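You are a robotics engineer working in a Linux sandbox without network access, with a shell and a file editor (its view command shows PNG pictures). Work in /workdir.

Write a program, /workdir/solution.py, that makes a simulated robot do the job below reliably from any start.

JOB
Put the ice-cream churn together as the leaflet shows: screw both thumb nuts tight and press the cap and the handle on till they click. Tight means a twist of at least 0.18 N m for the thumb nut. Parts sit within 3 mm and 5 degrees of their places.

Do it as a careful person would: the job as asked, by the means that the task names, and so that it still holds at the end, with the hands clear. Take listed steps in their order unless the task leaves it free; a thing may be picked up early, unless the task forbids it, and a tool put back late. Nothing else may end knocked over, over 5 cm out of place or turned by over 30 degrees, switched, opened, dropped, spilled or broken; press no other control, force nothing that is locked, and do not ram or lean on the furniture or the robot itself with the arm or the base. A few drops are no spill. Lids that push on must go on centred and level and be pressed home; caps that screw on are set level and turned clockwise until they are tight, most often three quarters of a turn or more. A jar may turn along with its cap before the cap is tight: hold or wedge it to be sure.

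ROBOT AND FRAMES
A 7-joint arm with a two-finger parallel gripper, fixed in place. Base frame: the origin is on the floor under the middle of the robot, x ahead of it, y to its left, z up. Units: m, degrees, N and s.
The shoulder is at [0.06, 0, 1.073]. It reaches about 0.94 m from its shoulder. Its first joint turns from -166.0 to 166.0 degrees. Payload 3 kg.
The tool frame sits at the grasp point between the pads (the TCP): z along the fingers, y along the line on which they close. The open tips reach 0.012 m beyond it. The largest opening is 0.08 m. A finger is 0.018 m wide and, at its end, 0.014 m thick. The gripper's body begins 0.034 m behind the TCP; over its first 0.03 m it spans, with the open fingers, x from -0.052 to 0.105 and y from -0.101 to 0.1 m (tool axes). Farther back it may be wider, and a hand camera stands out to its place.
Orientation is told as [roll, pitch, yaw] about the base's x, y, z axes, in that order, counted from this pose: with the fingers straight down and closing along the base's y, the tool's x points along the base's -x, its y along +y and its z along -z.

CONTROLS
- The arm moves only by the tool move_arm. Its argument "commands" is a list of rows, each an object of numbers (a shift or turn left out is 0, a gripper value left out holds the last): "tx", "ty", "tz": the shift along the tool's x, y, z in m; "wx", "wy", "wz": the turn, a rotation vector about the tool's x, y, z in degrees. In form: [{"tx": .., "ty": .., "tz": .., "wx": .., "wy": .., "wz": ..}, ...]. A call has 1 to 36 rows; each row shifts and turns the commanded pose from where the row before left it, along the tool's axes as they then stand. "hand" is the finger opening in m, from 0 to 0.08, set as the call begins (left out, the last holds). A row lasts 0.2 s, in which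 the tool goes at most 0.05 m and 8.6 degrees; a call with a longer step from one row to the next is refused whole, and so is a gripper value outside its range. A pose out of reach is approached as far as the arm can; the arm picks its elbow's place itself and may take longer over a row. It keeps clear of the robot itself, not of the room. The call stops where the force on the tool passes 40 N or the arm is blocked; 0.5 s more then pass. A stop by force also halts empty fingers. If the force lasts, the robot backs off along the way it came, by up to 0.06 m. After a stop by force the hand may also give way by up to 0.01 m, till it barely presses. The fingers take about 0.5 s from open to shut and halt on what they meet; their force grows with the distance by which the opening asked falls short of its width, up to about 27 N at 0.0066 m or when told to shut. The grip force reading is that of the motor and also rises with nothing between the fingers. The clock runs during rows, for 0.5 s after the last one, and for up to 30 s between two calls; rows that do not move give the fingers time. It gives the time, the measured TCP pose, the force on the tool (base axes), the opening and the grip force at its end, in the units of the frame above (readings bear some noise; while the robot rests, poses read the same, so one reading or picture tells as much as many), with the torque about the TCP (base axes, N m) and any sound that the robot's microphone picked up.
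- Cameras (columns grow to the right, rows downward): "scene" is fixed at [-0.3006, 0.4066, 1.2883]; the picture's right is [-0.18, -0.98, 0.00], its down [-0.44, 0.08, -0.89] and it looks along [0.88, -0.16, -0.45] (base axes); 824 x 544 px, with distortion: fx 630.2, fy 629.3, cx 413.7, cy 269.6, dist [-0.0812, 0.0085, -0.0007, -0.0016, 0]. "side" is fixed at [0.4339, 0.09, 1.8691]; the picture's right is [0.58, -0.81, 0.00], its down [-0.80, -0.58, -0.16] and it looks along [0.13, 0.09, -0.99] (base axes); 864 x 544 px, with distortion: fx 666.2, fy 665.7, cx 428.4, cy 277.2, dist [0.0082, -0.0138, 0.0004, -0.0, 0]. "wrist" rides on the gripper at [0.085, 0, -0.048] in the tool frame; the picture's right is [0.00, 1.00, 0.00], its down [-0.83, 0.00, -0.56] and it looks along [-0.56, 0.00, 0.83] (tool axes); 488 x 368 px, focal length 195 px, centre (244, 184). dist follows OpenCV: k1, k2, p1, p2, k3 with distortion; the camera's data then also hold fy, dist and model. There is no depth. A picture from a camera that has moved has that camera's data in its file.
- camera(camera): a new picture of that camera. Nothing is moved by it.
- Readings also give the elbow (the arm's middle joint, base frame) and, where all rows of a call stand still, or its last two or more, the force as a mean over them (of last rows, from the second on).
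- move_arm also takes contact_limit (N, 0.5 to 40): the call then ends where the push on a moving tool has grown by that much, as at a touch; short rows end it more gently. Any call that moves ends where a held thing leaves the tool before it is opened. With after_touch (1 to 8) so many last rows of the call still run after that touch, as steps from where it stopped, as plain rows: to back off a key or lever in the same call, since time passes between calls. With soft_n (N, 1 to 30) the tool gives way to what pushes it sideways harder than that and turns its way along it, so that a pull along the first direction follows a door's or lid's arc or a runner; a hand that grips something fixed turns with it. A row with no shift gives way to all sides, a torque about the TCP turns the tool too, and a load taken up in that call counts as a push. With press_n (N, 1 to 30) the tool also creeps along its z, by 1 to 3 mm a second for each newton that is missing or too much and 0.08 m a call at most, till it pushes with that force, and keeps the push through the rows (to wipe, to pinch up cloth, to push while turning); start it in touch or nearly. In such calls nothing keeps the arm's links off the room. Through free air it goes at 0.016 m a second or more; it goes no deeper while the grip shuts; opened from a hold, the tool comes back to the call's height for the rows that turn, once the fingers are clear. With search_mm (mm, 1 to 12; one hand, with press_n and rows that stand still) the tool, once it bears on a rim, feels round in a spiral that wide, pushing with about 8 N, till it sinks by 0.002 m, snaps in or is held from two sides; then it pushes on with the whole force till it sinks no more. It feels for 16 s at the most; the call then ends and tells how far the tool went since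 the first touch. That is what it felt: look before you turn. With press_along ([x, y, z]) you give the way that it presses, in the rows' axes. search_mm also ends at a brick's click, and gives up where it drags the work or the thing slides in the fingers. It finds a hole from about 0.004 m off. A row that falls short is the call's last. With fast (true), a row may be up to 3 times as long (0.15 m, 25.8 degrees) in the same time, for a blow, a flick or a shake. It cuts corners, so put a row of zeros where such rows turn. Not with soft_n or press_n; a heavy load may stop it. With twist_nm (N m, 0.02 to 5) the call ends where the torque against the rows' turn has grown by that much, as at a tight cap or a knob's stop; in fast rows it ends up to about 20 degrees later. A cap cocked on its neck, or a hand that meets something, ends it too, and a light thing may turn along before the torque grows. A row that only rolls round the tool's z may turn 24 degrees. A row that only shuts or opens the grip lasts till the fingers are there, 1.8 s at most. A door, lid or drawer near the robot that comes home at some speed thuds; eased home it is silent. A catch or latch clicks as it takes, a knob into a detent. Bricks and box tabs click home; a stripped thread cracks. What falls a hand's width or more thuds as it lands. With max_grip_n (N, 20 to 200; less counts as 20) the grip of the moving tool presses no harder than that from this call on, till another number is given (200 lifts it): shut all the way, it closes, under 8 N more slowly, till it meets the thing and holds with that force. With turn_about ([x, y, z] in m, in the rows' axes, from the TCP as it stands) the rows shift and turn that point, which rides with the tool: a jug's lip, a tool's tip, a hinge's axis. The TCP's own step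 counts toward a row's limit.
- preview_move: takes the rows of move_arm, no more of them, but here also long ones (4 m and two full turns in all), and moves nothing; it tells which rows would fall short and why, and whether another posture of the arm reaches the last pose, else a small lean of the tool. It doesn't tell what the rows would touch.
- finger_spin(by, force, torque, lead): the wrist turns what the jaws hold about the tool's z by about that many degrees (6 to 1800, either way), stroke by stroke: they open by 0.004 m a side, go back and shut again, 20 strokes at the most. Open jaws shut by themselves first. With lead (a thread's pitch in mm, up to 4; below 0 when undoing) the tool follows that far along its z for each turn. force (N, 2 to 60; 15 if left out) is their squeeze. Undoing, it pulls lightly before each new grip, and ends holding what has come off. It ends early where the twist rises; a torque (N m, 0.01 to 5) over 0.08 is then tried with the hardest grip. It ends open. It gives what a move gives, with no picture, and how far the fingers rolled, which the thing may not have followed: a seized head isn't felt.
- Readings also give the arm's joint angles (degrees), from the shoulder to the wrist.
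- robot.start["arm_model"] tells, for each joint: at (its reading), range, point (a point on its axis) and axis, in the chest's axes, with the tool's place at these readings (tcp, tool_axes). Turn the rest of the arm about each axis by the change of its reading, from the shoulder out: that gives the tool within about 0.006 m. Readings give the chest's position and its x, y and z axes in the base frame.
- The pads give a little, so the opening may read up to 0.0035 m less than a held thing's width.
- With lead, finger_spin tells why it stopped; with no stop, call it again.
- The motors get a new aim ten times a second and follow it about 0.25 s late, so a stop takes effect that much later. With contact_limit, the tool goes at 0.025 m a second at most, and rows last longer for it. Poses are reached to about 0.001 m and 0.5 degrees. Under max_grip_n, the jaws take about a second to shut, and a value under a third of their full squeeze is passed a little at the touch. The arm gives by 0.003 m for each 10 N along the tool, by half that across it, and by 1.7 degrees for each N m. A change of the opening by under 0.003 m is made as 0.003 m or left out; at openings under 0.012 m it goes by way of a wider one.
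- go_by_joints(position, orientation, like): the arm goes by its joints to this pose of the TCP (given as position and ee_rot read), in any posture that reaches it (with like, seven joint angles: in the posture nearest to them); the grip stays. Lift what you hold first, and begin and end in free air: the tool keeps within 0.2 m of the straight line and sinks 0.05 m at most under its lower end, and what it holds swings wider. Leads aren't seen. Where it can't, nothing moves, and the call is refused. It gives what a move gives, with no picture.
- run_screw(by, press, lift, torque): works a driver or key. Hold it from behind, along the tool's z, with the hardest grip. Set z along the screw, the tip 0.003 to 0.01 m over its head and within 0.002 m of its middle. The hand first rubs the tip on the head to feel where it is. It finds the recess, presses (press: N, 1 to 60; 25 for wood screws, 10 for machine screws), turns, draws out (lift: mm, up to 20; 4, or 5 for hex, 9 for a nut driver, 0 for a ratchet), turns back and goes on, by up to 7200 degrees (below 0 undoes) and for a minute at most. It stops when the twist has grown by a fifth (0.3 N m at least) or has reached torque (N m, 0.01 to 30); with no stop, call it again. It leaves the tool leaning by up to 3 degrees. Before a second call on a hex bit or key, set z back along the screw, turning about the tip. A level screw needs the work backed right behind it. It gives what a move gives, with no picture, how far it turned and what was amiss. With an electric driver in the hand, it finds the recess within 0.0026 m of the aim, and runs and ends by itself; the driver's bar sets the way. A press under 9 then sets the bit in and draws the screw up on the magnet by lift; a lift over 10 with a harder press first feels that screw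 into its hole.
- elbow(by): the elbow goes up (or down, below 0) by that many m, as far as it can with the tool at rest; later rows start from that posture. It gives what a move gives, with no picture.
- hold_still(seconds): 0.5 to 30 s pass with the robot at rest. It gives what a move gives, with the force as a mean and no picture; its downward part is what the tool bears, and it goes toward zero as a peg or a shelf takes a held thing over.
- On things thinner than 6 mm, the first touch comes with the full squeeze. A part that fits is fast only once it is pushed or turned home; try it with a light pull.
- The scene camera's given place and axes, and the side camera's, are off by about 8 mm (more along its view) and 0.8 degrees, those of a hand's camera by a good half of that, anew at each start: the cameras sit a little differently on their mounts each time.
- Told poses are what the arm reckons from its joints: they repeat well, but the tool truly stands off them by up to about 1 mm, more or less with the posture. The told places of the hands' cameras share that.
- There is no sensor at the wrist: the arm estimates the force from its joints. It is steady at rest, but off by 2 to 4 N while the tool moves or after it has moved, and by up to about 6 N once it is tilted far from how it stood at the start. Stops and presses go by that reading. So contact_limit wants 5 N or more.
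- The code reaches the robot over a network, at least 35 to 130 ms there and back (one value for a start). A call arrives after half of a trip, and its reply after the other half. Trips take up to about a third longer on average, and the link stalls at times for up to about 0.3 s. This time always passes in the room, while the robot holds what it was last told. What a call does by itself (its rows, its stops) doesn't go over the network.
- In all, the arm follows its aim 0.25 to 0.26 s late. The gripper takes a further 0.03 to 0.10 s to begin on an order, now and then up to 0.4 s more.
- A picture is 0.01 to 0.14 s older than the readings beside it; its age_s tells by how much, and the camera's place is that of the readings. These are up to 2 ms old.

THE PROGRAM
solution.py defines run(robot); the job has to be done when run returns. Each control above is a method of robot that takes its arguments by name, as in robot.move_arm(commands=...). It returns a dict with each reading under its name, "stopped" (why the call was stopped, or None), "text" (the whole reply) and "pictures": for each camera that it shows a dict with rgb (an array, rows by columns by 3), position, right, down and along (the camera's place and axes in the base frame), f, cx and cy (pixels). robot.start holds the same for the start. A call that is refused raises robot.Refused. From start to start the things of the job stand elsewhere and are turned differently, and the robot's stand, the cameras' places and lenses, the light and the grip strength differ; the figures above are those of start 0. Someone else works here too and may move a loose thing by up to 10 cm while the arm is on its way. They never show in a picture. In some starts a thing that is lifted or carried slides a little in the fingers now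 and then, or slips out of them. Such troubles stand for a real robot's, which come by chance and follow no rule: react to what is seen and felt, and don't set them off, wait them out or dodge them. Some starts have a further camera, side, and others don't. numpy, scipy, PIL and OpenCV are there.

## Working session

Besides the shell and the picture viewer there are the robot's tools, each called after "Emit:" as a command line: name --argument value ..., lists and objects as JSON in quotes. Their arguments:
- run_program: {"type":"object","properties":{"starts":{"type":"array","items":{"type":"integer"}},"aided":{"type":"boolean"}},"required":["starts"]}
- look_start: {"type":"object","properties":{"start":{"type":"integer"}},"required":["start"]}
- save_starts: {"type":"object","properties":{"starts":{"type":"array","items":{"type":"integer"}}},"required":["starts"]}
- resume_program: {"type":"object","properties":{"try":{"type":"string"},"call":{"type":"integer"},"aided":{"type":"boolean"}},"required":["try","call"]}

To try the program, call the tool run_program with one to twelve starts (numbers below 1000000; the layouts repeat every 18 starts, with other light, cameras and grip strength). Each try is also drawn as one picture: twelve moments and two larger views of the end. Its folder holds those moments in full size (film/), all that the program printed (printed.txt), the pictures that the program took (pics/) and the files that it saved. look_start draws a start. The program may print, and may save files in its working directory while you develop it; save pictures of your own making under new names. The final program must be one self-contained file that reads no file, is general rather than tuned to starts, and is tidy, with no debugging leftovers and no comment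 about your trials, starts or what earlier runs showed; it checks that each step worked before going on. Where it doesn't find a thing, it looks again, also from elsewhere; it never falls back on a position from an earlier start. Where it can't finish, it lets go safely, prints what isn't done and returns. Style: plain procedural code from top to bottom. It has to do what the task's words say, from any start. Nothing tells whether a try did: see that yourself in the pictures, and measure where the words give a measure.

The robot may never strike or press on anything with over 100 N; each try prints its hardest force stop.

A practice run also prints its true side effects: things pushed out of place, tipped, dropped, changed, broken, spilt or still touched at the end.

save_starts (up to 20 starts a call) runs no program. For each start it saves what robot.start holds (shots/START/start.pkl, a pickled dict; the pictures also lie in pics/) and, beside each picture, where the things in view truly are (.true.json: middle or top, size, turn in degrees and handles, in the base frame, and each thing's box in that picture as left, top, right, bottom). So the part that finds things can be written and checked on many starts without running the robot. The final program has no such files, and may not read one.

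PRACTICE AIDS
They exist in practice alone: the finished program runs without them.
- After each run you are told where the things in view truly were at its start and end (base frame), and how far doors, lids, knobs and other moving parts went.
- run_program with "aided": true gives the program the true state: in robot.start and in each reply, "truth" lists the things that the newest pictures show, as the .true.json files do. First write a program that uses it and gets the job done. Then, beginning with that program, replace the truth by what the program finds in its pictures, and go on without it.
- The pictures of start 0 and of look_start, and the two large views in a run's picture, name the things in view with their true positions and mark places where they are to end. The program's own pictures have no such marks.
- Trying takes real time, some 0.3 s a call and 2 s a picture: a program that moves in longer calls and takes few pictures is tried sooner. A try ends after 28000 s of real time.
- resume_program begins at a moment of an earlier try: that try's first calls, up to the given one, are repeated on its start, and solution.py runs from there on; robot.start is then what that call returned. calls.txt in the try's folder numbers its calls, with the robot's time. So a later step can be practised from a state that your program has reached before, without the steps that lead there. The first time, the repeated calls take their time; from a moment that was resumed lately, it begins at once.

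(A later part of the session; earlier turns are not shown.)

```bash
cd /workdir; cat src/a_geom.py src/b_parts.py src/c_vision.py
```

```text
"""Assemble the ice-cream churn in the leaflet's order.

Every part is measured by fitting its shape to the edges in the hand camera's pictures.
A part that lies on its side is stood up first. Each step is checked before the next one.
Poses are 4 x 4 matrices in the base frame; a part's origin is the middle of its underside.
"""
from functools import cache
from itertools import product

import cv2
import numpy as np
from numpy.linalg import inv, norm
from scipy.optimize import least_squares
from scipy.spatial.distance import cdist
from scipy.spatial.transform import Rotation

MM = 0.001
X, Y, UP = np.eye(3)
FINGERS_DOWN = np.diag([-1.0, 1.0, -1.0])


class Trouble(Exception):
    """A step did not go as planned."""


# ---------------------------------------------------------------- geometry

def unit(v):
    v = np.asarray(v, float)
    return v / np.maximum(norm(v, axis=-1, keepdims=True), 1e-12)


def turn(rotvec):
    return cv2.Rodrigues(np.asarray(rotvec, float))[0]


def rotvec_of(R):
    return cv2.Rodrigues(R)[0].ravel()


def about(axis, degrees):
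    return turn(unit(axis) * np.radians(degrees))


def pose(R=np.eye(3), p=(0, 0, 0)):
    T = np.zeros((4, 4))
    T[:3, :3], T[:3, 3], T[3, 3] = R, p, 1
    return T


def shifted(T, step):
    return pose(T[:3, :3], T[:3, 3] + step)


def apply(T, points):
    return np.asarray(points) @ T[:3, :3].T + T[:3, 3]


def angle(a, b):
    return float(np.degrees(np.arccos(np.clip(unit(a) @ unit(b), -1, 1))))


def heading(v):
    return float(np.degrees(np.arctan2(v[1], v[0])))


def wrap(degrees, period=360):
    return (degrees + period / 2) % period - period / 2


def swing(a, b):
    """The shortest turn that takes direction a to direction b."""
    axis = np.cross(a, b)
    if norm(axis) < 1e-9:
        axis = np.cross(a, [0.6, 0.8, 0.01])
    return about(axis, angle(a, b))


def hand_axes(yaw, lean=0.0):
    """Tool axes with the camera looking toward yaw; a positive lean lifts the camera."""
    return about(UP, yaw) @ about(Y, lean) @ FINGERS_DOWN


# ---------------------------------------------------------------- shapes (given in mm)

def lathe(profile, x=0.0, cut=False):
    """A body of revolution from its (radius, height) corners; with cut it is a hole."""
    corners = np.array(profile, float) * MM
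    floor = corners[:, 1].min() - MM
    cells = np.round((corners - [0, floor]) * 1e4).astype(np.int32)
    grid = np.zeros(cells.max(0)[::-1] + 12, np.uint8)
    cv2.fillPoly(grid, [cells], 1)
    grid = (cv2.dilate if cut else cv2.erode)(grid, np.ones((5, 5), np.uint8))
    return dict(corners=corners, at=X * x * MM, grid=grid > 0, floor=floor, cut=cut)


def rod(radius, z0, z1, x=0.0, cut=False):
    return lathe([(0, z0), (radius, z0), (radius, z1), (0, z1)], x, cut)


def block(x0, x1, y, z0, z1, cut=False):
    return dict(low=np.array([x0, -y, z0]) * MM, high=np.array([x1, y, z1]) * MM, cut=cut)


def inside(solids, points):
    hit = np.zeros(points.shape[:-1], bool)
    for s in solids:
        if "grid" in s:
            rows, columns = s["grid"].shape
            i = np.clip((points[..., 2] - s["floor"]) * 1e4, 0, rows - 1)
            j = np.minimum(np.hypot(points[..., 0] - s["at"][0], points[..., 1]) * 1e4, columns - 1)
            here = s["grid"][i.astype(int), j.astype(int)]
        else:
            skin = (-0.2 if s["cut"] else 0.2) * MM
            here = ((points > s["low"] + skin) & (points < s["high"] - skin)).all(-1)
        hit = hit & ~here if s["cut"] else hit | here
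    return hit


def circle(radius, z, count):
    a = np.linspace(0, 2 * np.pi, count, endpoint=False)
    return np.c_[radius * np.cos(a), radius * np.sin(a), np.full(count, z)]


def lattice(low, high, gap):
    ticks = [np.linspace(a, b, int(np.ceil((b - a) / gap)) + 1) for a, b in zip(low, high)]
    return np.stack(np.meshgrid(*ticks, indexing="ij"), -1).reshape(-1, len(ticks))


def surface(solids, gap):
    """Points all over the outside of the solids."""
    points = []
    for s in solids:
        if s["cut"]:
            continue
        if "grid" in s:
            for a, b in zip(s["corners"], np.roll(s["corners"], -1, 0)):
                for r, z in np.linspace(a, b, int(norm(b - a) / gap) + 1, endpoint=False):
                    points.append(circle(r, z, int(2 * np.pi * r / gap) + 1) + s["at"])
        else:
            p = lattice(s["low"], s["high"], gap)
            points.append(p[(np.isclose(p, s["low"]) | np.isclose(p, s["high"])).any(1)])
    return np.vstack(points)


def shape(solids, gap=3, is_round=False):
    cloud = surface(solids, gap * MM)
    low, high = cloud.min(0), cloud.max(0)
    return dict(solids=solids, cloud=cloud, bulk=cloud, middle=(low + high) / 2,
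                size=norm(high - low), low=low, high=high, round=is_round)


def board(half_width, peg_x, peg_y, peg_radius, peg_height):
    """A board; its top counts as floor, so only its upper edge and its peg are obstacles."""
    part = shape([block(-half_width, half_width, 129.6, 0, 9.8)], 3)
    edge = part["cloud"][np.isclose(abs(part["cloud"]), part["high"]) @ [1, 1, 2] > 2]
    foot = np.array([peg_x, peg_y, 10]) * MM
    peg = surface([rod(peg_radius, 0, peg_height)], 3 * MM) + foot
    return dict(part, bulk=np.vstack([edge, peg]), foot=foot)


STUD_X = 98 * MM
PIN_X = 61 * MM
SHAPES = {
    "tub": shape([lathe([(0, 0), (79, 0), (86.8, 110), (75.9, 110), (68.7, 14), (0, 14)]),
                  lathe([(49, 14), (56.4, 14), (56.4, 21), (49, 21)]),
                  block(86.7, 109.2, 13.1, 71, 151.7), rod(3.9, 151.7, 177.2, 98),
                  block(-109.2, -86.7, 13.1, 71, 151.7), rod(3.9, 151.7, 177.2, -98)], 5),
    "can": shape([lathe([(0, 0), (48, 0), (48, 112), (45.4, 112), (45.4, 4), (0, 4)])], 5, True),
    "dasher": shape([rod(5.9, 0, 156), block(-3.9, 3.9, 3.9, 156, 176), rod(3.5, 176, 185),
                     block(34.7, 42.2, 2.6, 17, 93), block(-42.2, -34.7, 2.6, 17, 93)]),
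    "lid": shape([lathe([(6.5, 8), (49, 8), (49, 0), (52.4, 0), (52.4, 7.6), (51, 12), (15.9, 12),
                         (15.9, 29), (6.5, 29)])], 4, True),
    "bridge": shape([block(-112.8, 112.8, 18.8, 0, 12), rod(9.6, 0, 12, cut=True),
                     rod(4.5, 0, 12, 98, cut=True), rod(4.5, 0, 12, -98, cut=True)], 4),
    "nut": shape([lathe([(4.1, 0), (8.1, 0), (8.1, 5.4), (13.8, 5.4), (13.8, 16), (4.1, 16)])],
                 2.5, True),
    "bush": shape([lathe([(6.5, 0), (8.1, 0), (9.3, 2.5), (9.3, 10.4), (14, 10.4), (14, 21),
                          (6.5, 21)])], 2.5, True),
    "crank": shape([block(-11.8, 11.8, 11.8, 0, 18), block(11.8, 70.6, 7.8, 0, 9.6),
                    rod(4.3, 9.6, 29.6, 61), block(-4.2, 4.2, 4.2, 0, 18, cut=True)]),
    "cap": shape([lathe([(3.8, 0), (9.6, 0), (9.6, 14), (5, 17), (0, 17), (0, 10), (3.8, 10)])],
                 2.5, True),
    "handle": shape([lathe([(4.6, 0), (9.1, 0), (13.3, 37.8), (7.8, 43.8), (0, 43.8), (0, 20),
                            (4.6, 20)])], 2.5, True),
    "wide board": board(119.7, 70, -30, 4, 10),
    "narrow board": board(109.7, -45, 75, 11, 14),
    "leaflet": shape([block(-210, 210, 1, 0, 327)], 8),
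    "bench": shape([block(-600, 600, 400, -1, 0)], 100),
}


# ---------------------------------------------------------------- fitting shapes to pictures

MOUNT = {"error": np.eye(4)}


def make_view(picture, tool, width):
    """A picture with what is needed to measure in it."""
    told = pose(np.c_[picture["right"], picture["down"], picture["along"]], picture["position"])
    lab = cv2.cvtColor(picture["rgb"].astype(np.float32) / 255, cv2.COLOR_RGB2Lab)
    r, g, b = cv2.split(np.log(cv2.GaussianBlur(np.float32(picture["rgb"]), (0, 0), 0.6) + 8))
    view = dict(told=told, tool=tool, width=width, rgb=picture["rgb"], f=picture["f"],
                tints=np.dstack([r - g, b - g, g]),
                centre=np.array([picture["cx"], picture["cy"]]) - 0.5,
                lab=cv2.GaussianBlur(lab * np.float32([2, 2.5, 2.5]), (0, 0), 0.5))
    return mounted(view)


def mounted(view):
    """Set the view's camera on its measured mount, and mask the hand in the picture."""
    view["T"] = view["told"] @ MOUNT["error"]
    free = np.ones(view["rgb"].shape[:2], np.uint8)
    for low, high in hand_boxes(view["width"])[:FINGER_BOXES + 1]:
        corners = lattice(low - MM, high + MM, 1.0)
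        corners[:, 2] = np.maximum(corners[:, 2], -0.045)
        outline = cv2.convexHull(np.int32(project(view, apply(view["tool"], corners))))
        cv2.fillConvexPoly(free, outline, 0)
    view["free"] = free > 0
    return view


def project(view, points):
    local = (points - view["T"][:3, 3]) @ view["T"][:3, :3]
    return local[..., :2] / np.maximum(local[..., 2:], 5 * MM) * view["f"] + view["centre"]


def rays(view, pixels):
    flat = (np.asarray(pixels, float) - view["centre"]) / view["f"]
    return unit(np.c_[flat, np.ones(len(flat))] @ view["T"][:3, :3].T)


def in_sight(view, pixels):
    rows, columns = view["free"].shape
    ok = (pixels > 3).all(-1) & (pixels[..., 0] < columns - 4) & (pixels[..., 1] < rows - 4)
    ok[ok] = view["free"][pixels[ok][:, 1].astype(int), pixels[ok][:, 0].astype(int)]
    return ok


def sample(image, pixels):
    return cv2.remap(image, pixels.astype(np.float32), None, cv2.INTER_CUBIC,
                     borderMode=cv2.BORDER_REPLICATE)


def contour(solids, eye, gap):
    """Points and directions along the solids' creases, and their outlines as seen from eye."""
    points, directions, lines = [], [], []
    for s in solids:
        if "grid" in s:
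            ex, ey, ez = eye - s["at"]
            for (r0, z0), (r1, z1) in zip(s["corners"], np.roll(s["corners"], -1, 0)):
                if r0 > 0:
                    ring = circle(r0, z0, max(8, int(2 * np.pi * r0 / gap)))
                    points.append(ring + s["at"])
                    directions.append(np.c_[-ring[:, 1], ring[:, 0], 0 * ring[:, 2]] / r0)
                if z0 == z1 or r0 + r1 == 0 or s["cut"]:
                    continue
                graze = (r0 + (r1 - r0) * (ez - z0) / (z1 - z0)) / (np.hypot(ex, ey) + 1e-9)
                for side in (1, -1) if abs(graze) < 1 else ():
                    a = np.arctan2(ey, ex) + side * np.arccos(graze)
                    out = np.array([np.cos(a), np.sin(a), 0])
                    lines.append((s["at"] + r0 * out + z0 * UP, s["at"] + r1 * out + z1 * UP))
        else:
            for k in range(3):
                for bits in range(8):
                    upper = np.array([bits & 1, bits & 2, bits & 4], bool)
                    if not upper[k]:
                        a = np.where(upper, s["high"], s["low"])
                        lines.append((a, np.where(np.arange(3) == k, s["high"], a)))
    for a, b in lines:
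        n = int(norm(b - a) / gap + 0.5)
        points.append(a + np.outer((np.arange(n) + 0.5) / max(n, 1), b - a))
        directions.append(np.tile(unit(b - a), (n, 1)))
    return np.vstack(points), np.vstack(directions)


def hidden(kind, T, points, eye):
    """Which points the part at T hides from the eye."""
    part = SHAPES[kind]
    points, eye = apply(inv(T), points) - part["middle"], apply(inv(T), eye) - part["middle"]
    way = unit(eye - points)
    nearest = -(points * way).sum(1)
    half = np.sqrt(np.maximum(part["size"] ** 2 / 4 - (points ** 2).sum(1) + nearest ** 2, 0))
    first, last = np.maximum(nearest - half, 0), nearest + half
    near = last > first
    steps = np.linspace(first[near], last[near], int(min(part["size"] / MM, 130)), axis=1)
    result = np.zeros(len(points), bool)
    result[near] = inside(part["solids"], (points + part["middle"])[near, None]
                          + way[near, None] * steps[..., None]).any(1)
    return result


def seen_edges(kind, T, view, others):
    """The part's edge points that the view shows, in the part's own frame."""
    eye = view["T"][:3, 3]
    distance = norm(eye - apply(T, SHAPES[kind]["middle"]))
    gap = max(2.5 * distance / view["f"], SHAPES[kind]["size"] / 70)
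    points, directions = contour(SHAPES[kind]["solids"], apply(inv(T), eye), gap)
    world = apply(T, points)
    ok = in_sight(view, project(view, world))
    for other, where in [(kind, T), *others]:
        ok[ok] = ~hidden(other, where, world[ok], eye)
    return points[ok], directions[ok]


def find_edges(view, points, directions, T, span):
    """For each edge point: how far across it the picture's edge lies, and how clear that is."""
    world = apply(T, points)
    pixels = project(view, world)
    along = unit(project(view, world + 0.1 * MM * directions @ T[:3, :3].T) - pixels)
    across = np.c_[along[:, 1], -along[:, 0]]
    ticks = np.arange(-span - 1.5, span + 1.51, 0.5)
    line = pixels[:, None] + ticks[:, None] * across[:, None]
    colours = sum(sample(view["lab"], line + k * along[:, None]) for k in (-1, 0, 1)) / 3
    slope = norm(colours[:, 2:] - colours[:, :-2], axis=2)
    before, here, after, ticks = slope[:, :-2], slope[:, 1:-1], slope[:, 2:], ticks[2:-2]
    clear = (here >= after) * (here > before) * (here > 2.5) * here / (here + 10)
    best = np.arange(len(here)), (clear * np.exp(-0.5 * (ticks / (0.6 * span)) ** 2)).argmax(1)
    bend = np.minimum(before[best] - 2 * here[best] + after[best], -1e-6)
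    offset = (ticks[best[1]] + 0.25 * (before[best] - after[best]) / bend) * (clear[best] > 0)
    local = (world - view["T"][:3, 3]) @ view["T"][:3, :3]
    gain = np.c_[across, -(across * local[:, :2]).sum(1) / local[:, 2]] * view["f"] / local[:, 2:]
    return world, gain @ view["T"][:3, :3].T, offset, clear[best]


def robust_step(J, offset, weight, span, damping, bias=0.0):
    step = np.zeros(J.shape[1])
    for _ in range(4):
        k = weight / (1 + ((offset - J @ step) / (0.25 * span)) ** 2)
        step = np.linalg.solve(J.T @ (k[:, None] * J) + np.diag(damping), J.T @ (k * offset) - bias)
    return step


ANY_WAY = np.eye(6)
UPRIGHT = np.eye(6)[[0, 1, 2, 5]]
SLIDING = np.eye(6)[[0, 1, 5]]


def fit(kind, T, views, spans=(6, 4, 2.5, 1.5, 1.5), freedom=ANY_WAY, others=(), along=None):
    """Move the part's pose till its edges lie on those in the views; gives pose and score.

    The rows of freedom are the shifts and turns (about the part's middle) that are allowed.
    With along, the score counts the edges by how well they show a shift in that direction.
    """
    damping = freedom ** 2 @ [1e4, 1e4, 1e4, 2, 2, 2]
    for span in spans:
        edges = [(view, *seen_edges(kind, T, view, others)) for view in views]
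        edges = [e for e in edges if len(e[1])]
        if sum(len(e[1]) for e in edges) < 12:
            return T, 0.0
        for _ in range(3):
            found = [find_edges(*e, T, span) for e in edges]
            world, gain, offset, weight = map(np.concatenate, zip(*found))
            middle = apply(T, SHAPES[kind]["middle"])
            J = np.c_[gain, np.cross(world - middle, gain)] @ freedom.T
            step = robust_step(J, offset, weight, span, damping) @ freedom
            R = turn(step[3:])
            T = pose(R, middle + step[:3] - R @ middle) @ T
    telling = None if along is None else abs(gain @ along) + 1
    return T, float(np.average(weight * np.exp(-0.5 * (offset / 0.7) ** 2), weights=telling))


# ---------------------------------------------------------------- the camera's mount

def matched_features(views):
    """Pairs of pixels that show the same spot in two views."""
    sift = cv2.SIFT_create(contrastThreshold=0.015, enable_precise_upscale=True)
    features = []
    for view in views:
        mask = cv2.erode(np.uint8(view["free"]), np.ones((41, 41), np.uint8))
        keys, codes = sift.detectAndCompute(cv2.cvtColor(view["rgb"], cv2.COLOR_RGB2GRAY), mask)
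        if len(keys) > 10:
            features.append((view, np.array([k.pt for k in keys]), codes))
    pairs = []
    for i, (a, spots_a, codes_a) in enumerate(features):
        for b, spots_b, codes_b in features[:i]:
            good = [m for m, n in cv2.BFMatcher().knnMatch(codes_a, codes_b, k=2)
                    if m.distance < 0.72 * n.distance]
            if len(good) > 5 and norm(a["T"][:3, 3] - b["T"][:3, 3]) > 0.03:
                pairs.append((a, b, spots_a[[m.queryIdx for m in good]],
                              spots_b[[m.trainIdx for m in good]]))
    return pairs


def ray_gaps(a, b, spots_a, spots_b):
    """By how many pixels the rays through matched spots miss each other."""
    u, v, base = rays(a, spots_a), rays(b, spots_b), unit(b["T"][:3, 3] - a["T"][:3, 3])
    scale = np.hypot(norm(np.cross(base, u), axis=1), norm(np.cross(base, v), axis=1))
    return a["f"] * (np.cross(u, v) @ base) / scale


def mount_from_features(views, pairs):
    def gaps(x):
        MOUNT["error"] = pose(turn(x[3:]), x[:3])
        for view in views:
            view["T"] = view["told"] @ MOUNT["error"]
        return np.concatenate([ray_gaps(*pair) for pair in pairs])

    x = np.zeros(6)
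    for scale in (3.0, 1.0, 0.3):
        x = least_squares(gaps, x, loss="cauchy", f_scale=scale, x_scale=[MM] * 3 + [3 * MM] * 3).x
    return int((abs(gaps(x)) < 0.7).sum())


def mount_from_tub(views, T):
    """Refine the mount and the tub's pose together; gives that pose."""
    for span in (3, 2, 1.5, 1.5, 1.5):
        blocks = []
        for view in views:
            points, directions = seen_edges("tub", T, view, ())
            if len(points):
                world, gain, offset, weight = find_edges(view, points, directions, T, span)
                R, eye = view["T"][:3, :3], view["T"][:3, 3]
                J = np.c_[gain, np.cross(world - T[:3, 3], gain)[:, 2],
                          -gain @ R, -np.cross(world - eye, gain) @ R]
                blocks.append((J, offset, weight))
        step = robust_step(*map(np.concatenate, zip(*blocks)), span, np.full(10, 100.0))
        T = pose(turn(UP * step[3]) @ T[:3, :3], T[:3, 3] + step[:3])
        MOUNT["error"] = MOUNT["error"] @ pose(turn(step[7:]), step[4:7])
        for view in views:
            mounted(view)
    return T
```

```bash
cd /workdir; cat src/d_arm.py src/e_clear.py src/f_travel.py
```

```text
# ---------------------------------------------------------------- the arm

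ARM = {}
NOW = {}
HEARD = []


def note(reply):
    R = Rotation.from_euler("xyz", reply["ee_rot"], degrees=True).as_matrix() @ FINGERS_DOWN
    NOW.update(tool=pose(R, reply["position"]), joints=np.array(reply["joint angles"]),
               width=reply["gripper_width"], reply=reply)
    HEARD.extend(line for line in reply["text"].splitlines() if line.startswith("heard"))
    return reply


def learn_arm(start):
    model = start["arm_model"]
    chest = pose(np.array(start["chest axes"]).T, start["chest position"])
    ARM.update(at=np.array(model["at"]), range=np.array(model["range"]),
               point=apply(chest, model["point"]), axis=unit(model["axis"]) @ chest[:3, :3].T,
               tool=chest @ pose(np.array(model["tool_axes"]).T, model["tcp"]))
    note(start)


def forward(joints):
    """The tool's pose, and a point and the axis of each joint."""
    T, points, axes = np.eye(4), [], []
    for p, a, change in zip(ARM["point"], ARM["axis"], np.radians(joints - ARM["at"])):
        R = turn(a * change)
        points.append(apply(T, p))
        axes.append(T[:3, :3] @ a)
        T = T @ pose(R, p - R @ p)
    return T @ ARM["tool"], np.array(points), np.array(axes)


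def solve(T, joints, settle=0.0):
    """Joint angles near the given ones that reach T, or None; settle draws the elbow upward."""
    q = np.array(joints, float)
    low, high = ARM["range"].T
    for i in range(50):
        F, points, axes = forward(q)
        error = np.hstack([T[:3, 3] - F[:3, 3], 0.3 * rotvec_of(T[:3, :3] @ F[:3, :3].T)])
        J = np.hstack([np.cross(axes, F[:3, 3] - points), 0.3 * axes]).T
        back = J.T @ inv(J @ J.T + 1e-4 * np.eye(6))
        pull = -np.radians(q) * [0, 0, settle, 0, 0, 0, 0] * (i < 20)
        step = np.degrees(back @ error + pull - back @ J @ pull)
        q = np.clip(q + step * min(1, 20 / max(abs(step).max(), 1e-9)), low + 6, high - 6)
        if abs(step).max() < 0.05:
            break
    return q if norm(error) < 1 * MM else None


def bearing(point):
    return heading(point - ARM["point"][0])


def strain(joints):
    """How awkward a posture is; 0 for an easy one."""
    low, high = ARM["range"].T
    ends = np.maximum(20 - np.minimum(joints - low, high - joints), 0).sum()
    return (ends + 3 * max(joints[3] - 152, 0) + max(45 - joints[3], 0)
            + max(abs(joints[2]) - 15, 0) + max(abs(joints[4]) - 50, 0) + max(25 - joints[5], 0)) / 20


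def roll_for(T):
    """Roughly the angle of the last joint at the tool pose T."""
    middle = ARM["range"][6].mean()
    return middle + wrap(bearing(T[:3, 3]) - (heading(T[:3, 1]) - 90) - middle)


def posture(T):
    """An elbow-up posture for the tool pose T, or None."""
    roll, middle = roll_for(T), ARM["range"][6].mean()
    rolls = [roll, 2 * middle - roll] if abs(roll - middle) > 120 else [roll]
    found = [solve(T, [bearing(T[:3, 3]), 20, 0, 110, 0, 50, r], settle=0.5) for r in rolls]
    return min((q for q in found if q is not None), key=strain, default=None)


def rows_to(T, step=0.04, degrees=8.0):
    """Rows for a straight way from the tool's pose to T; each makes up for the last's rounding."""
    start = reached = NOW["tool"]
    spin = rotvec_of(start[:3, :3].T @ T[:3, :3])
    shift = T[:3, 3] - start[:3, 3]
    count = int(max(1, np.ceil(norm(shift) / step), np.ceil(np.degrees(norm(spin)) / degrees)))
    rows = []
    for k in np.arange(1, count + 1) / count:
        rest = inv(reached) @ pose(start[:3, :3] @ turn(spin * k), start[:3, 3] + shift * k)
        t = rest[:3, 3].round(4)
        w = np.degrees(rotvec_of(rest[:3, :3])).round(1)
        reached = reached @ pose(turn(np.radians(w)), t)
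        rows.append(dict(zip(("tx", "ty", "tz", "wx", "wy", "wz"), [*t.tolist(), *w.tolist()])))
    return rows


def move(robot, T, step=0.04, degrees=8.0, **options):
    """Go straight to T; tells whether the way was free."""
    rows = rows_to(T, step, degrees)
    for i in range(0, len(rows), 36):
        if note(robot.move_arm(commands=rows[i:i + 36], **options))["stopped"]:
            return False
    return True


def by_joints(robot, T, joints):
    """Go to T by the joints, or where that is refused, by straight pieces along the same way."""
    rpy = Rotation.from_matrix(T[:3, :3] @ FINGERS_DOWN).as_euler("xyz", degrees=True)
    try:
        reply = robot.go_by_joints(position=T[:3, 3].tolist(), orientation=rpy.tolist(),
                                   like=joints.tolist())
        return not note(reply)["stopped"]
    except robot.Refused:
        log("  REFUSED joints", NOW["joints"] / 1000, joints / 1000)  #D
        way = [forward(q)[0] for q in np.linspace(NOW["joints"], joints, 6)[1:-1]]
        return all(move(robot, tool) for tool in way + [T])



# ---------------------------------------------------------------- keeping clear

WORLD = {}
HELD = {}
ROOM = {"table": 0.74, "walls": []}
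FINGER_BOXES = 6
CORNERS = lattice([0, 0, 0], [1, 1, 1], 1.0)
BOARDS = ("wide board", "narrow board")


def kind_of(name):
    return name.rstrip(" 12")


def cloud_of(name, T=None):
    return apply(WORLD[name] if T is None else T, SHAPES[kind_of(name)]["bulk"])


def middle_of(name):
    return apply(WORLD[name], SHAPES[kind_of(name)]["middle"])


def obstacles(*skipped):
    """Points on everything but the skipped things and what the hand holds."""
    return np.vstack([cloud_of(name) for name in WORLD if name not in skipped and name not in HELD])


def near(points, centre, reach):
    return points[(points - centre) ** 2 @ np.ones(3) < reach ** 2]


@cache
def hand_boxes(width):
    """The hand as boxes in the tool frame: fingers, palm, and what is mounted behind it."""
    w = width / MM / 2
    finger = [(9, w, w + 14, -9, 12), (10, w + 7, w + 21, -22, -9), (11, w + 12, w + 27, -35, -22)]
    boxes = [((-x, y0, z0), (x, y1, z1)) for x, y0, y1, z0, z1 in finger]
    boxes += [((-x, -y1, z0), (x, -y0, z1)) for x, y0, y1, z0, z1 in finger]
    boxes += [((-23, -103, -60), (23, 103, -35)), ((-32, -104, -112), (32, 116, -60)),
              ((-53, -25, -88), (-23, 25, -46)), ((72, -17, -92), (112, 17, -46)),
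              ((23, -10, -105), (75, 10, -70)), ((-46, -80, -165), (75, 46, -108))]
    return np.array(boxes) * MM


def floor_under(points, margin=MM):
    """The height of the table or the board under each point."""
    height = np.full(points.shape[:-1], ROOM["table"])
    for board in BOARDS:
        if board in WORLD:
            top = SHAPES[board]["high"]
            over = (abs(apply(inv(WORLD[board]), points)[..., :2]) < top[:2] + margin).all(-1)
            height[over] = ROOM["table"] + top[2]
    return height


def room_gap(points):
    """How far each point is from the floor under it and from the walls."""
    gap = points[..., 2] - floor_under(points)
    for spot, outward in ROOM["walls"]:
        gap = np.minimum(gap, (points - spot) @ outward - 10 * MM)
    return gap


def box_gaps(boxes, T, points):
    """The distance from each box (given in the frame T) to the nearest point, up to 3 cm."""
    local = T[:3, :3].T @ (points - T[:3, 3]).T
    low, high = np.float32(boxes[:, 0, :, None]), np.float32(boxes[:, 1, :, None])
    close = (local > low.min(0) - 0.03) & (local < high.max(0) + 0.03)
    local = np.float32(local.compress(close[0] & close[1] & close[2], 1))
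    squares = np.maximum(abs(local - (low + high) / 2) - (high - low) / 2, 0) ** 2
    return np.sqrt((squares[:, 0] + squares[:, 1] + squares[:, 2]).min(1, initial=0.03 ** 2))


def hand_gap(tool, width, points, first=0):
    """The room round the hand (from its first box on); behind the fingers 3 mm don't count."""
    boxes = hand_boxes(width)
    corners = boxes[:, :1] + CORNERS * (boxes[:, 1:] - boxes[:, :1])
    gaps = room_gap(apply(tool, corners)).min(1)
    if gaps[first:].min() > 0:
        gaps = np.minimum(gaps, box_gaps(boxes, tool, points))
    gaps[FINGER_BOXES:] -= 3 * MM
    return gaps[first:].min()


def part_gap(name, T, points):
    """The room round the named part at T."""
    part = SHAPES[kind_of(name)]
    local = apply(inv(T), near(points, apply(T, part["middle"]), part["size"] / 2 + 0.03))
    if part["round"]:
        local[:, 0], local[:, 1] = np.hypot(local[:, 0], local[:, 1]), 0
    return min(box_gaps(np.array([[part["low"], part["high"]]]), np.eye(4), local)[0],
               room_gap(apply(T, part["cloud"][::5])).min())


def arm_gap(joints, points):
    """The room round the forearm and the wrist."""
    _, origins, axes = forward(joints)
    forearm = np.linspace(origins[3], origins[5], 7)
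    forearm += np.outer([0, 0, 0.03, 0.05, 0.06, 0.07, 0.075], axes[5])
    balls = np.vstack([forearm, origins[5], origins[6] - 0.11 * axes[6]])
    return min(cdist(points[::5], balls).min(initial=1.0), room_gap(balls).min()) - 0.055


def between(A, B, gap=0.01):
    """Poses along the straight way from A to B."""
    spin = rotvec_of(A[:3, :3].T @ B[:3, :3])
    shift = B[:3, 3] - A[:3, 3]
    count = int((norm(shift) + 0.12 * norm(spin)) / gap) + 2
    return [pose(A[:3, :3] @ turn(spin * k), A[:3, 3] + k * shift) for k in np.linspace(0, 1, count)]


def way_gap(tools, points):
    """The least room round the hand and its load at the tool poses."""
    return min([hand_gap(T, NOW["width"], points) for T in tools]
               + [part_gap(name, T @ grip, points) for T in tools for name, grip in HELD.items()])


# ---------------------------------------------------------------- getting about and looking

EYE = np.array([0.085, 0, -0.048])


def back(tool, distance):
    return shifted(tool, -distance * tool[:3, 2])


def joint_way_is_clear(start, end, points):
    steps = np.linspace(start, end, int(abs(end - start).max() / 3) + 3)
    for joints in steps[np.argsort(abs(np.linspace(-1, 1, len(steps))))]:
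        if way_gap([forward(joints)[0]], points) < 0.02 or arm_gap(joints, points) < 0.01:
            return False
    return True


def exits(tool):
    """(cost, pose) of the places over the tool's where a way across the bench may begin or end."""
    toward = unit((ROOM["middle"] - tool[:3, 3]) * [1, 1, 0])
    slants = [UP, UP + toward / 2, UP + toward, -tool[:3, 2], *circle(0.7, 1, 6)]
    return [(0, tool)] + [(lift * norm(slant) + 0.05 * norm(slant[:2]), shifted(tool, lift * slant))
                          for lift in (0.04, 0.08, 0.13, 0.2, 0.28, 0.38) for slant in slants]


def travel(robot, goal):
    """Bring the tool to goal: straight where that is free, else up, across and down."""
    points, here = obstacles(), NOW["tool"]
    joints = posture(goal)
    if joints is None or way_gap([goal], points) < 2 * MM:
        raise Trouble("a pose is out of reach")
    if abs(joints - NOW["joints"]).max() < 25 and way_gap(between(here, goal), points) > 0.01:
        return go(robot, goal)
    ends = exits(here), exits(goal)

    @cache
    def joints_at(side, index):
        tool, T = ends[side][0][1], ends[side][index][1]
        least = min(way_gap([tool], points) - MM, 5 * MM)
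        if way_gap([T], points) < 0.02 or way_gap(between(tool, T, 0.015), points) < least:
            return None
        return posture(T) if side else solve(T, NOW["joints"])

    pairs = product(range(len(ends[0])), repeat=2)
    for i, j in sorted(pairs, key=lambda pair: ends[0][pair[0]][0] + ends[1][pair[1]][0]):
        start, end = joints_at(0, i), joints_at(1, j)
        if start is not None and end is not None and joint_way_is_clear(start, end, points):
            if i:
                go(robot, ends[0][i][1])
            if not by_joints(robot, ends[1][j][1], end):
                raise Trouble("the arm was stopped on its way")
            return go(robot, goal)
    raise Trouble("no free way was found")


def go(robot, goal, step=0.03, **options):
    """Go straight to goal; a stop before it is a trouble."""
    if not move(robot, goal, step, **options) and norm((NOW["tool"] - goal)[:3, 3]) > 1.5 * MM:
        raise Trouble("the hand was stopped: %s" % NOW["reply"]["stopped"])


def set_hand(robot, width):
    note(robot.move_arm(commands=[{}], hand=float(width)))


def snap(robot):
    note(robot.hold_still(seconds=0.5))
    picture = robot.camera(camera="wrist")["pictures"]["wrist"]
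    return make_view(picture, NOW["tool"], NOW["width"])


def fits_arm(tool, points):
    """The strain of reaching the tool pose, or None where the arm can't."""
    joints = posture(tool)
    if joints is None or not 30 < joints[3] < 163:
        return None
    gap = arm_gap(joints, points)
    return strain(joints) + max(0.02 - gap, 0) * 200 if gap > 2 * MM else None


def screened(eye, point, points):
    """Whether any of the points stands between the eye and the point."""
    way = unit(eye - point)
    along = (points - point) @ way
    across = norm(points - point - np.outer(along, way), axis=1)
    return bool(((along > 0.02) & (along < norm(eye - point)) & (across < 0.012)).any())


def look_at(robot, point, distance, earlier=(), subject=""):
    """A view of the point from a free pose, and from another side than the earlier views."""
    points, screens = obstacles(), obstacles(subject)
    sides = [unit(view["T"][:3, 3] - point) for view in earlier]
    options = []
    for more in (0, 0.04, 0.09, 0.16):
        for lean in (0, -15, 15, 30, 45):
            for yaw in range(0, 360, 30):
                tool = back(pose(hand_axes(yaw, lean), point), distance + more)
                side = apply(tool, EYE) - point
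                alike = sum(max(50 - angle(side, other), 0) for other in sides)
                turning = abs(wrap(yaw + 90 - heading(NOW["tool"][:3, 1])))
                options.append((20 * more + abs(lean) / 30 + alike / 10 + turning / 200, tool))
    best, least = None, np.inf
    for cost, tool in sorted(options, key=lambda option: option[0]):
        if cost >= least:
            break
        if way_gap([tool], points) > 0.02:
            effort = fits_arm(tool, points)
            if effort is not None:
                cost += effort + 4 * screened(apply(tool, EYE), point, screens)
                if cost < least:
                    best, least = tool, cost
    if best is None:
        raise Trouble("there is no place to look from")
    travel(robot, best)
    return snap(robot)


def neighbours(name, T):
    """The things that may hide the named one at T, as (kind, pose)."""
    middle = apply(T, SHAPES[kind_of(name)]["middle"])
    return [(kind_of(other), WORLD[other]) for other in WORLD
            if other not in (name, "leaflet", *BOARDS, *HELD)
            and norm(middle_of(other) - middle) < 0.04 + 1.2 * SHAPES[kind_of(other)]["size"]]
```

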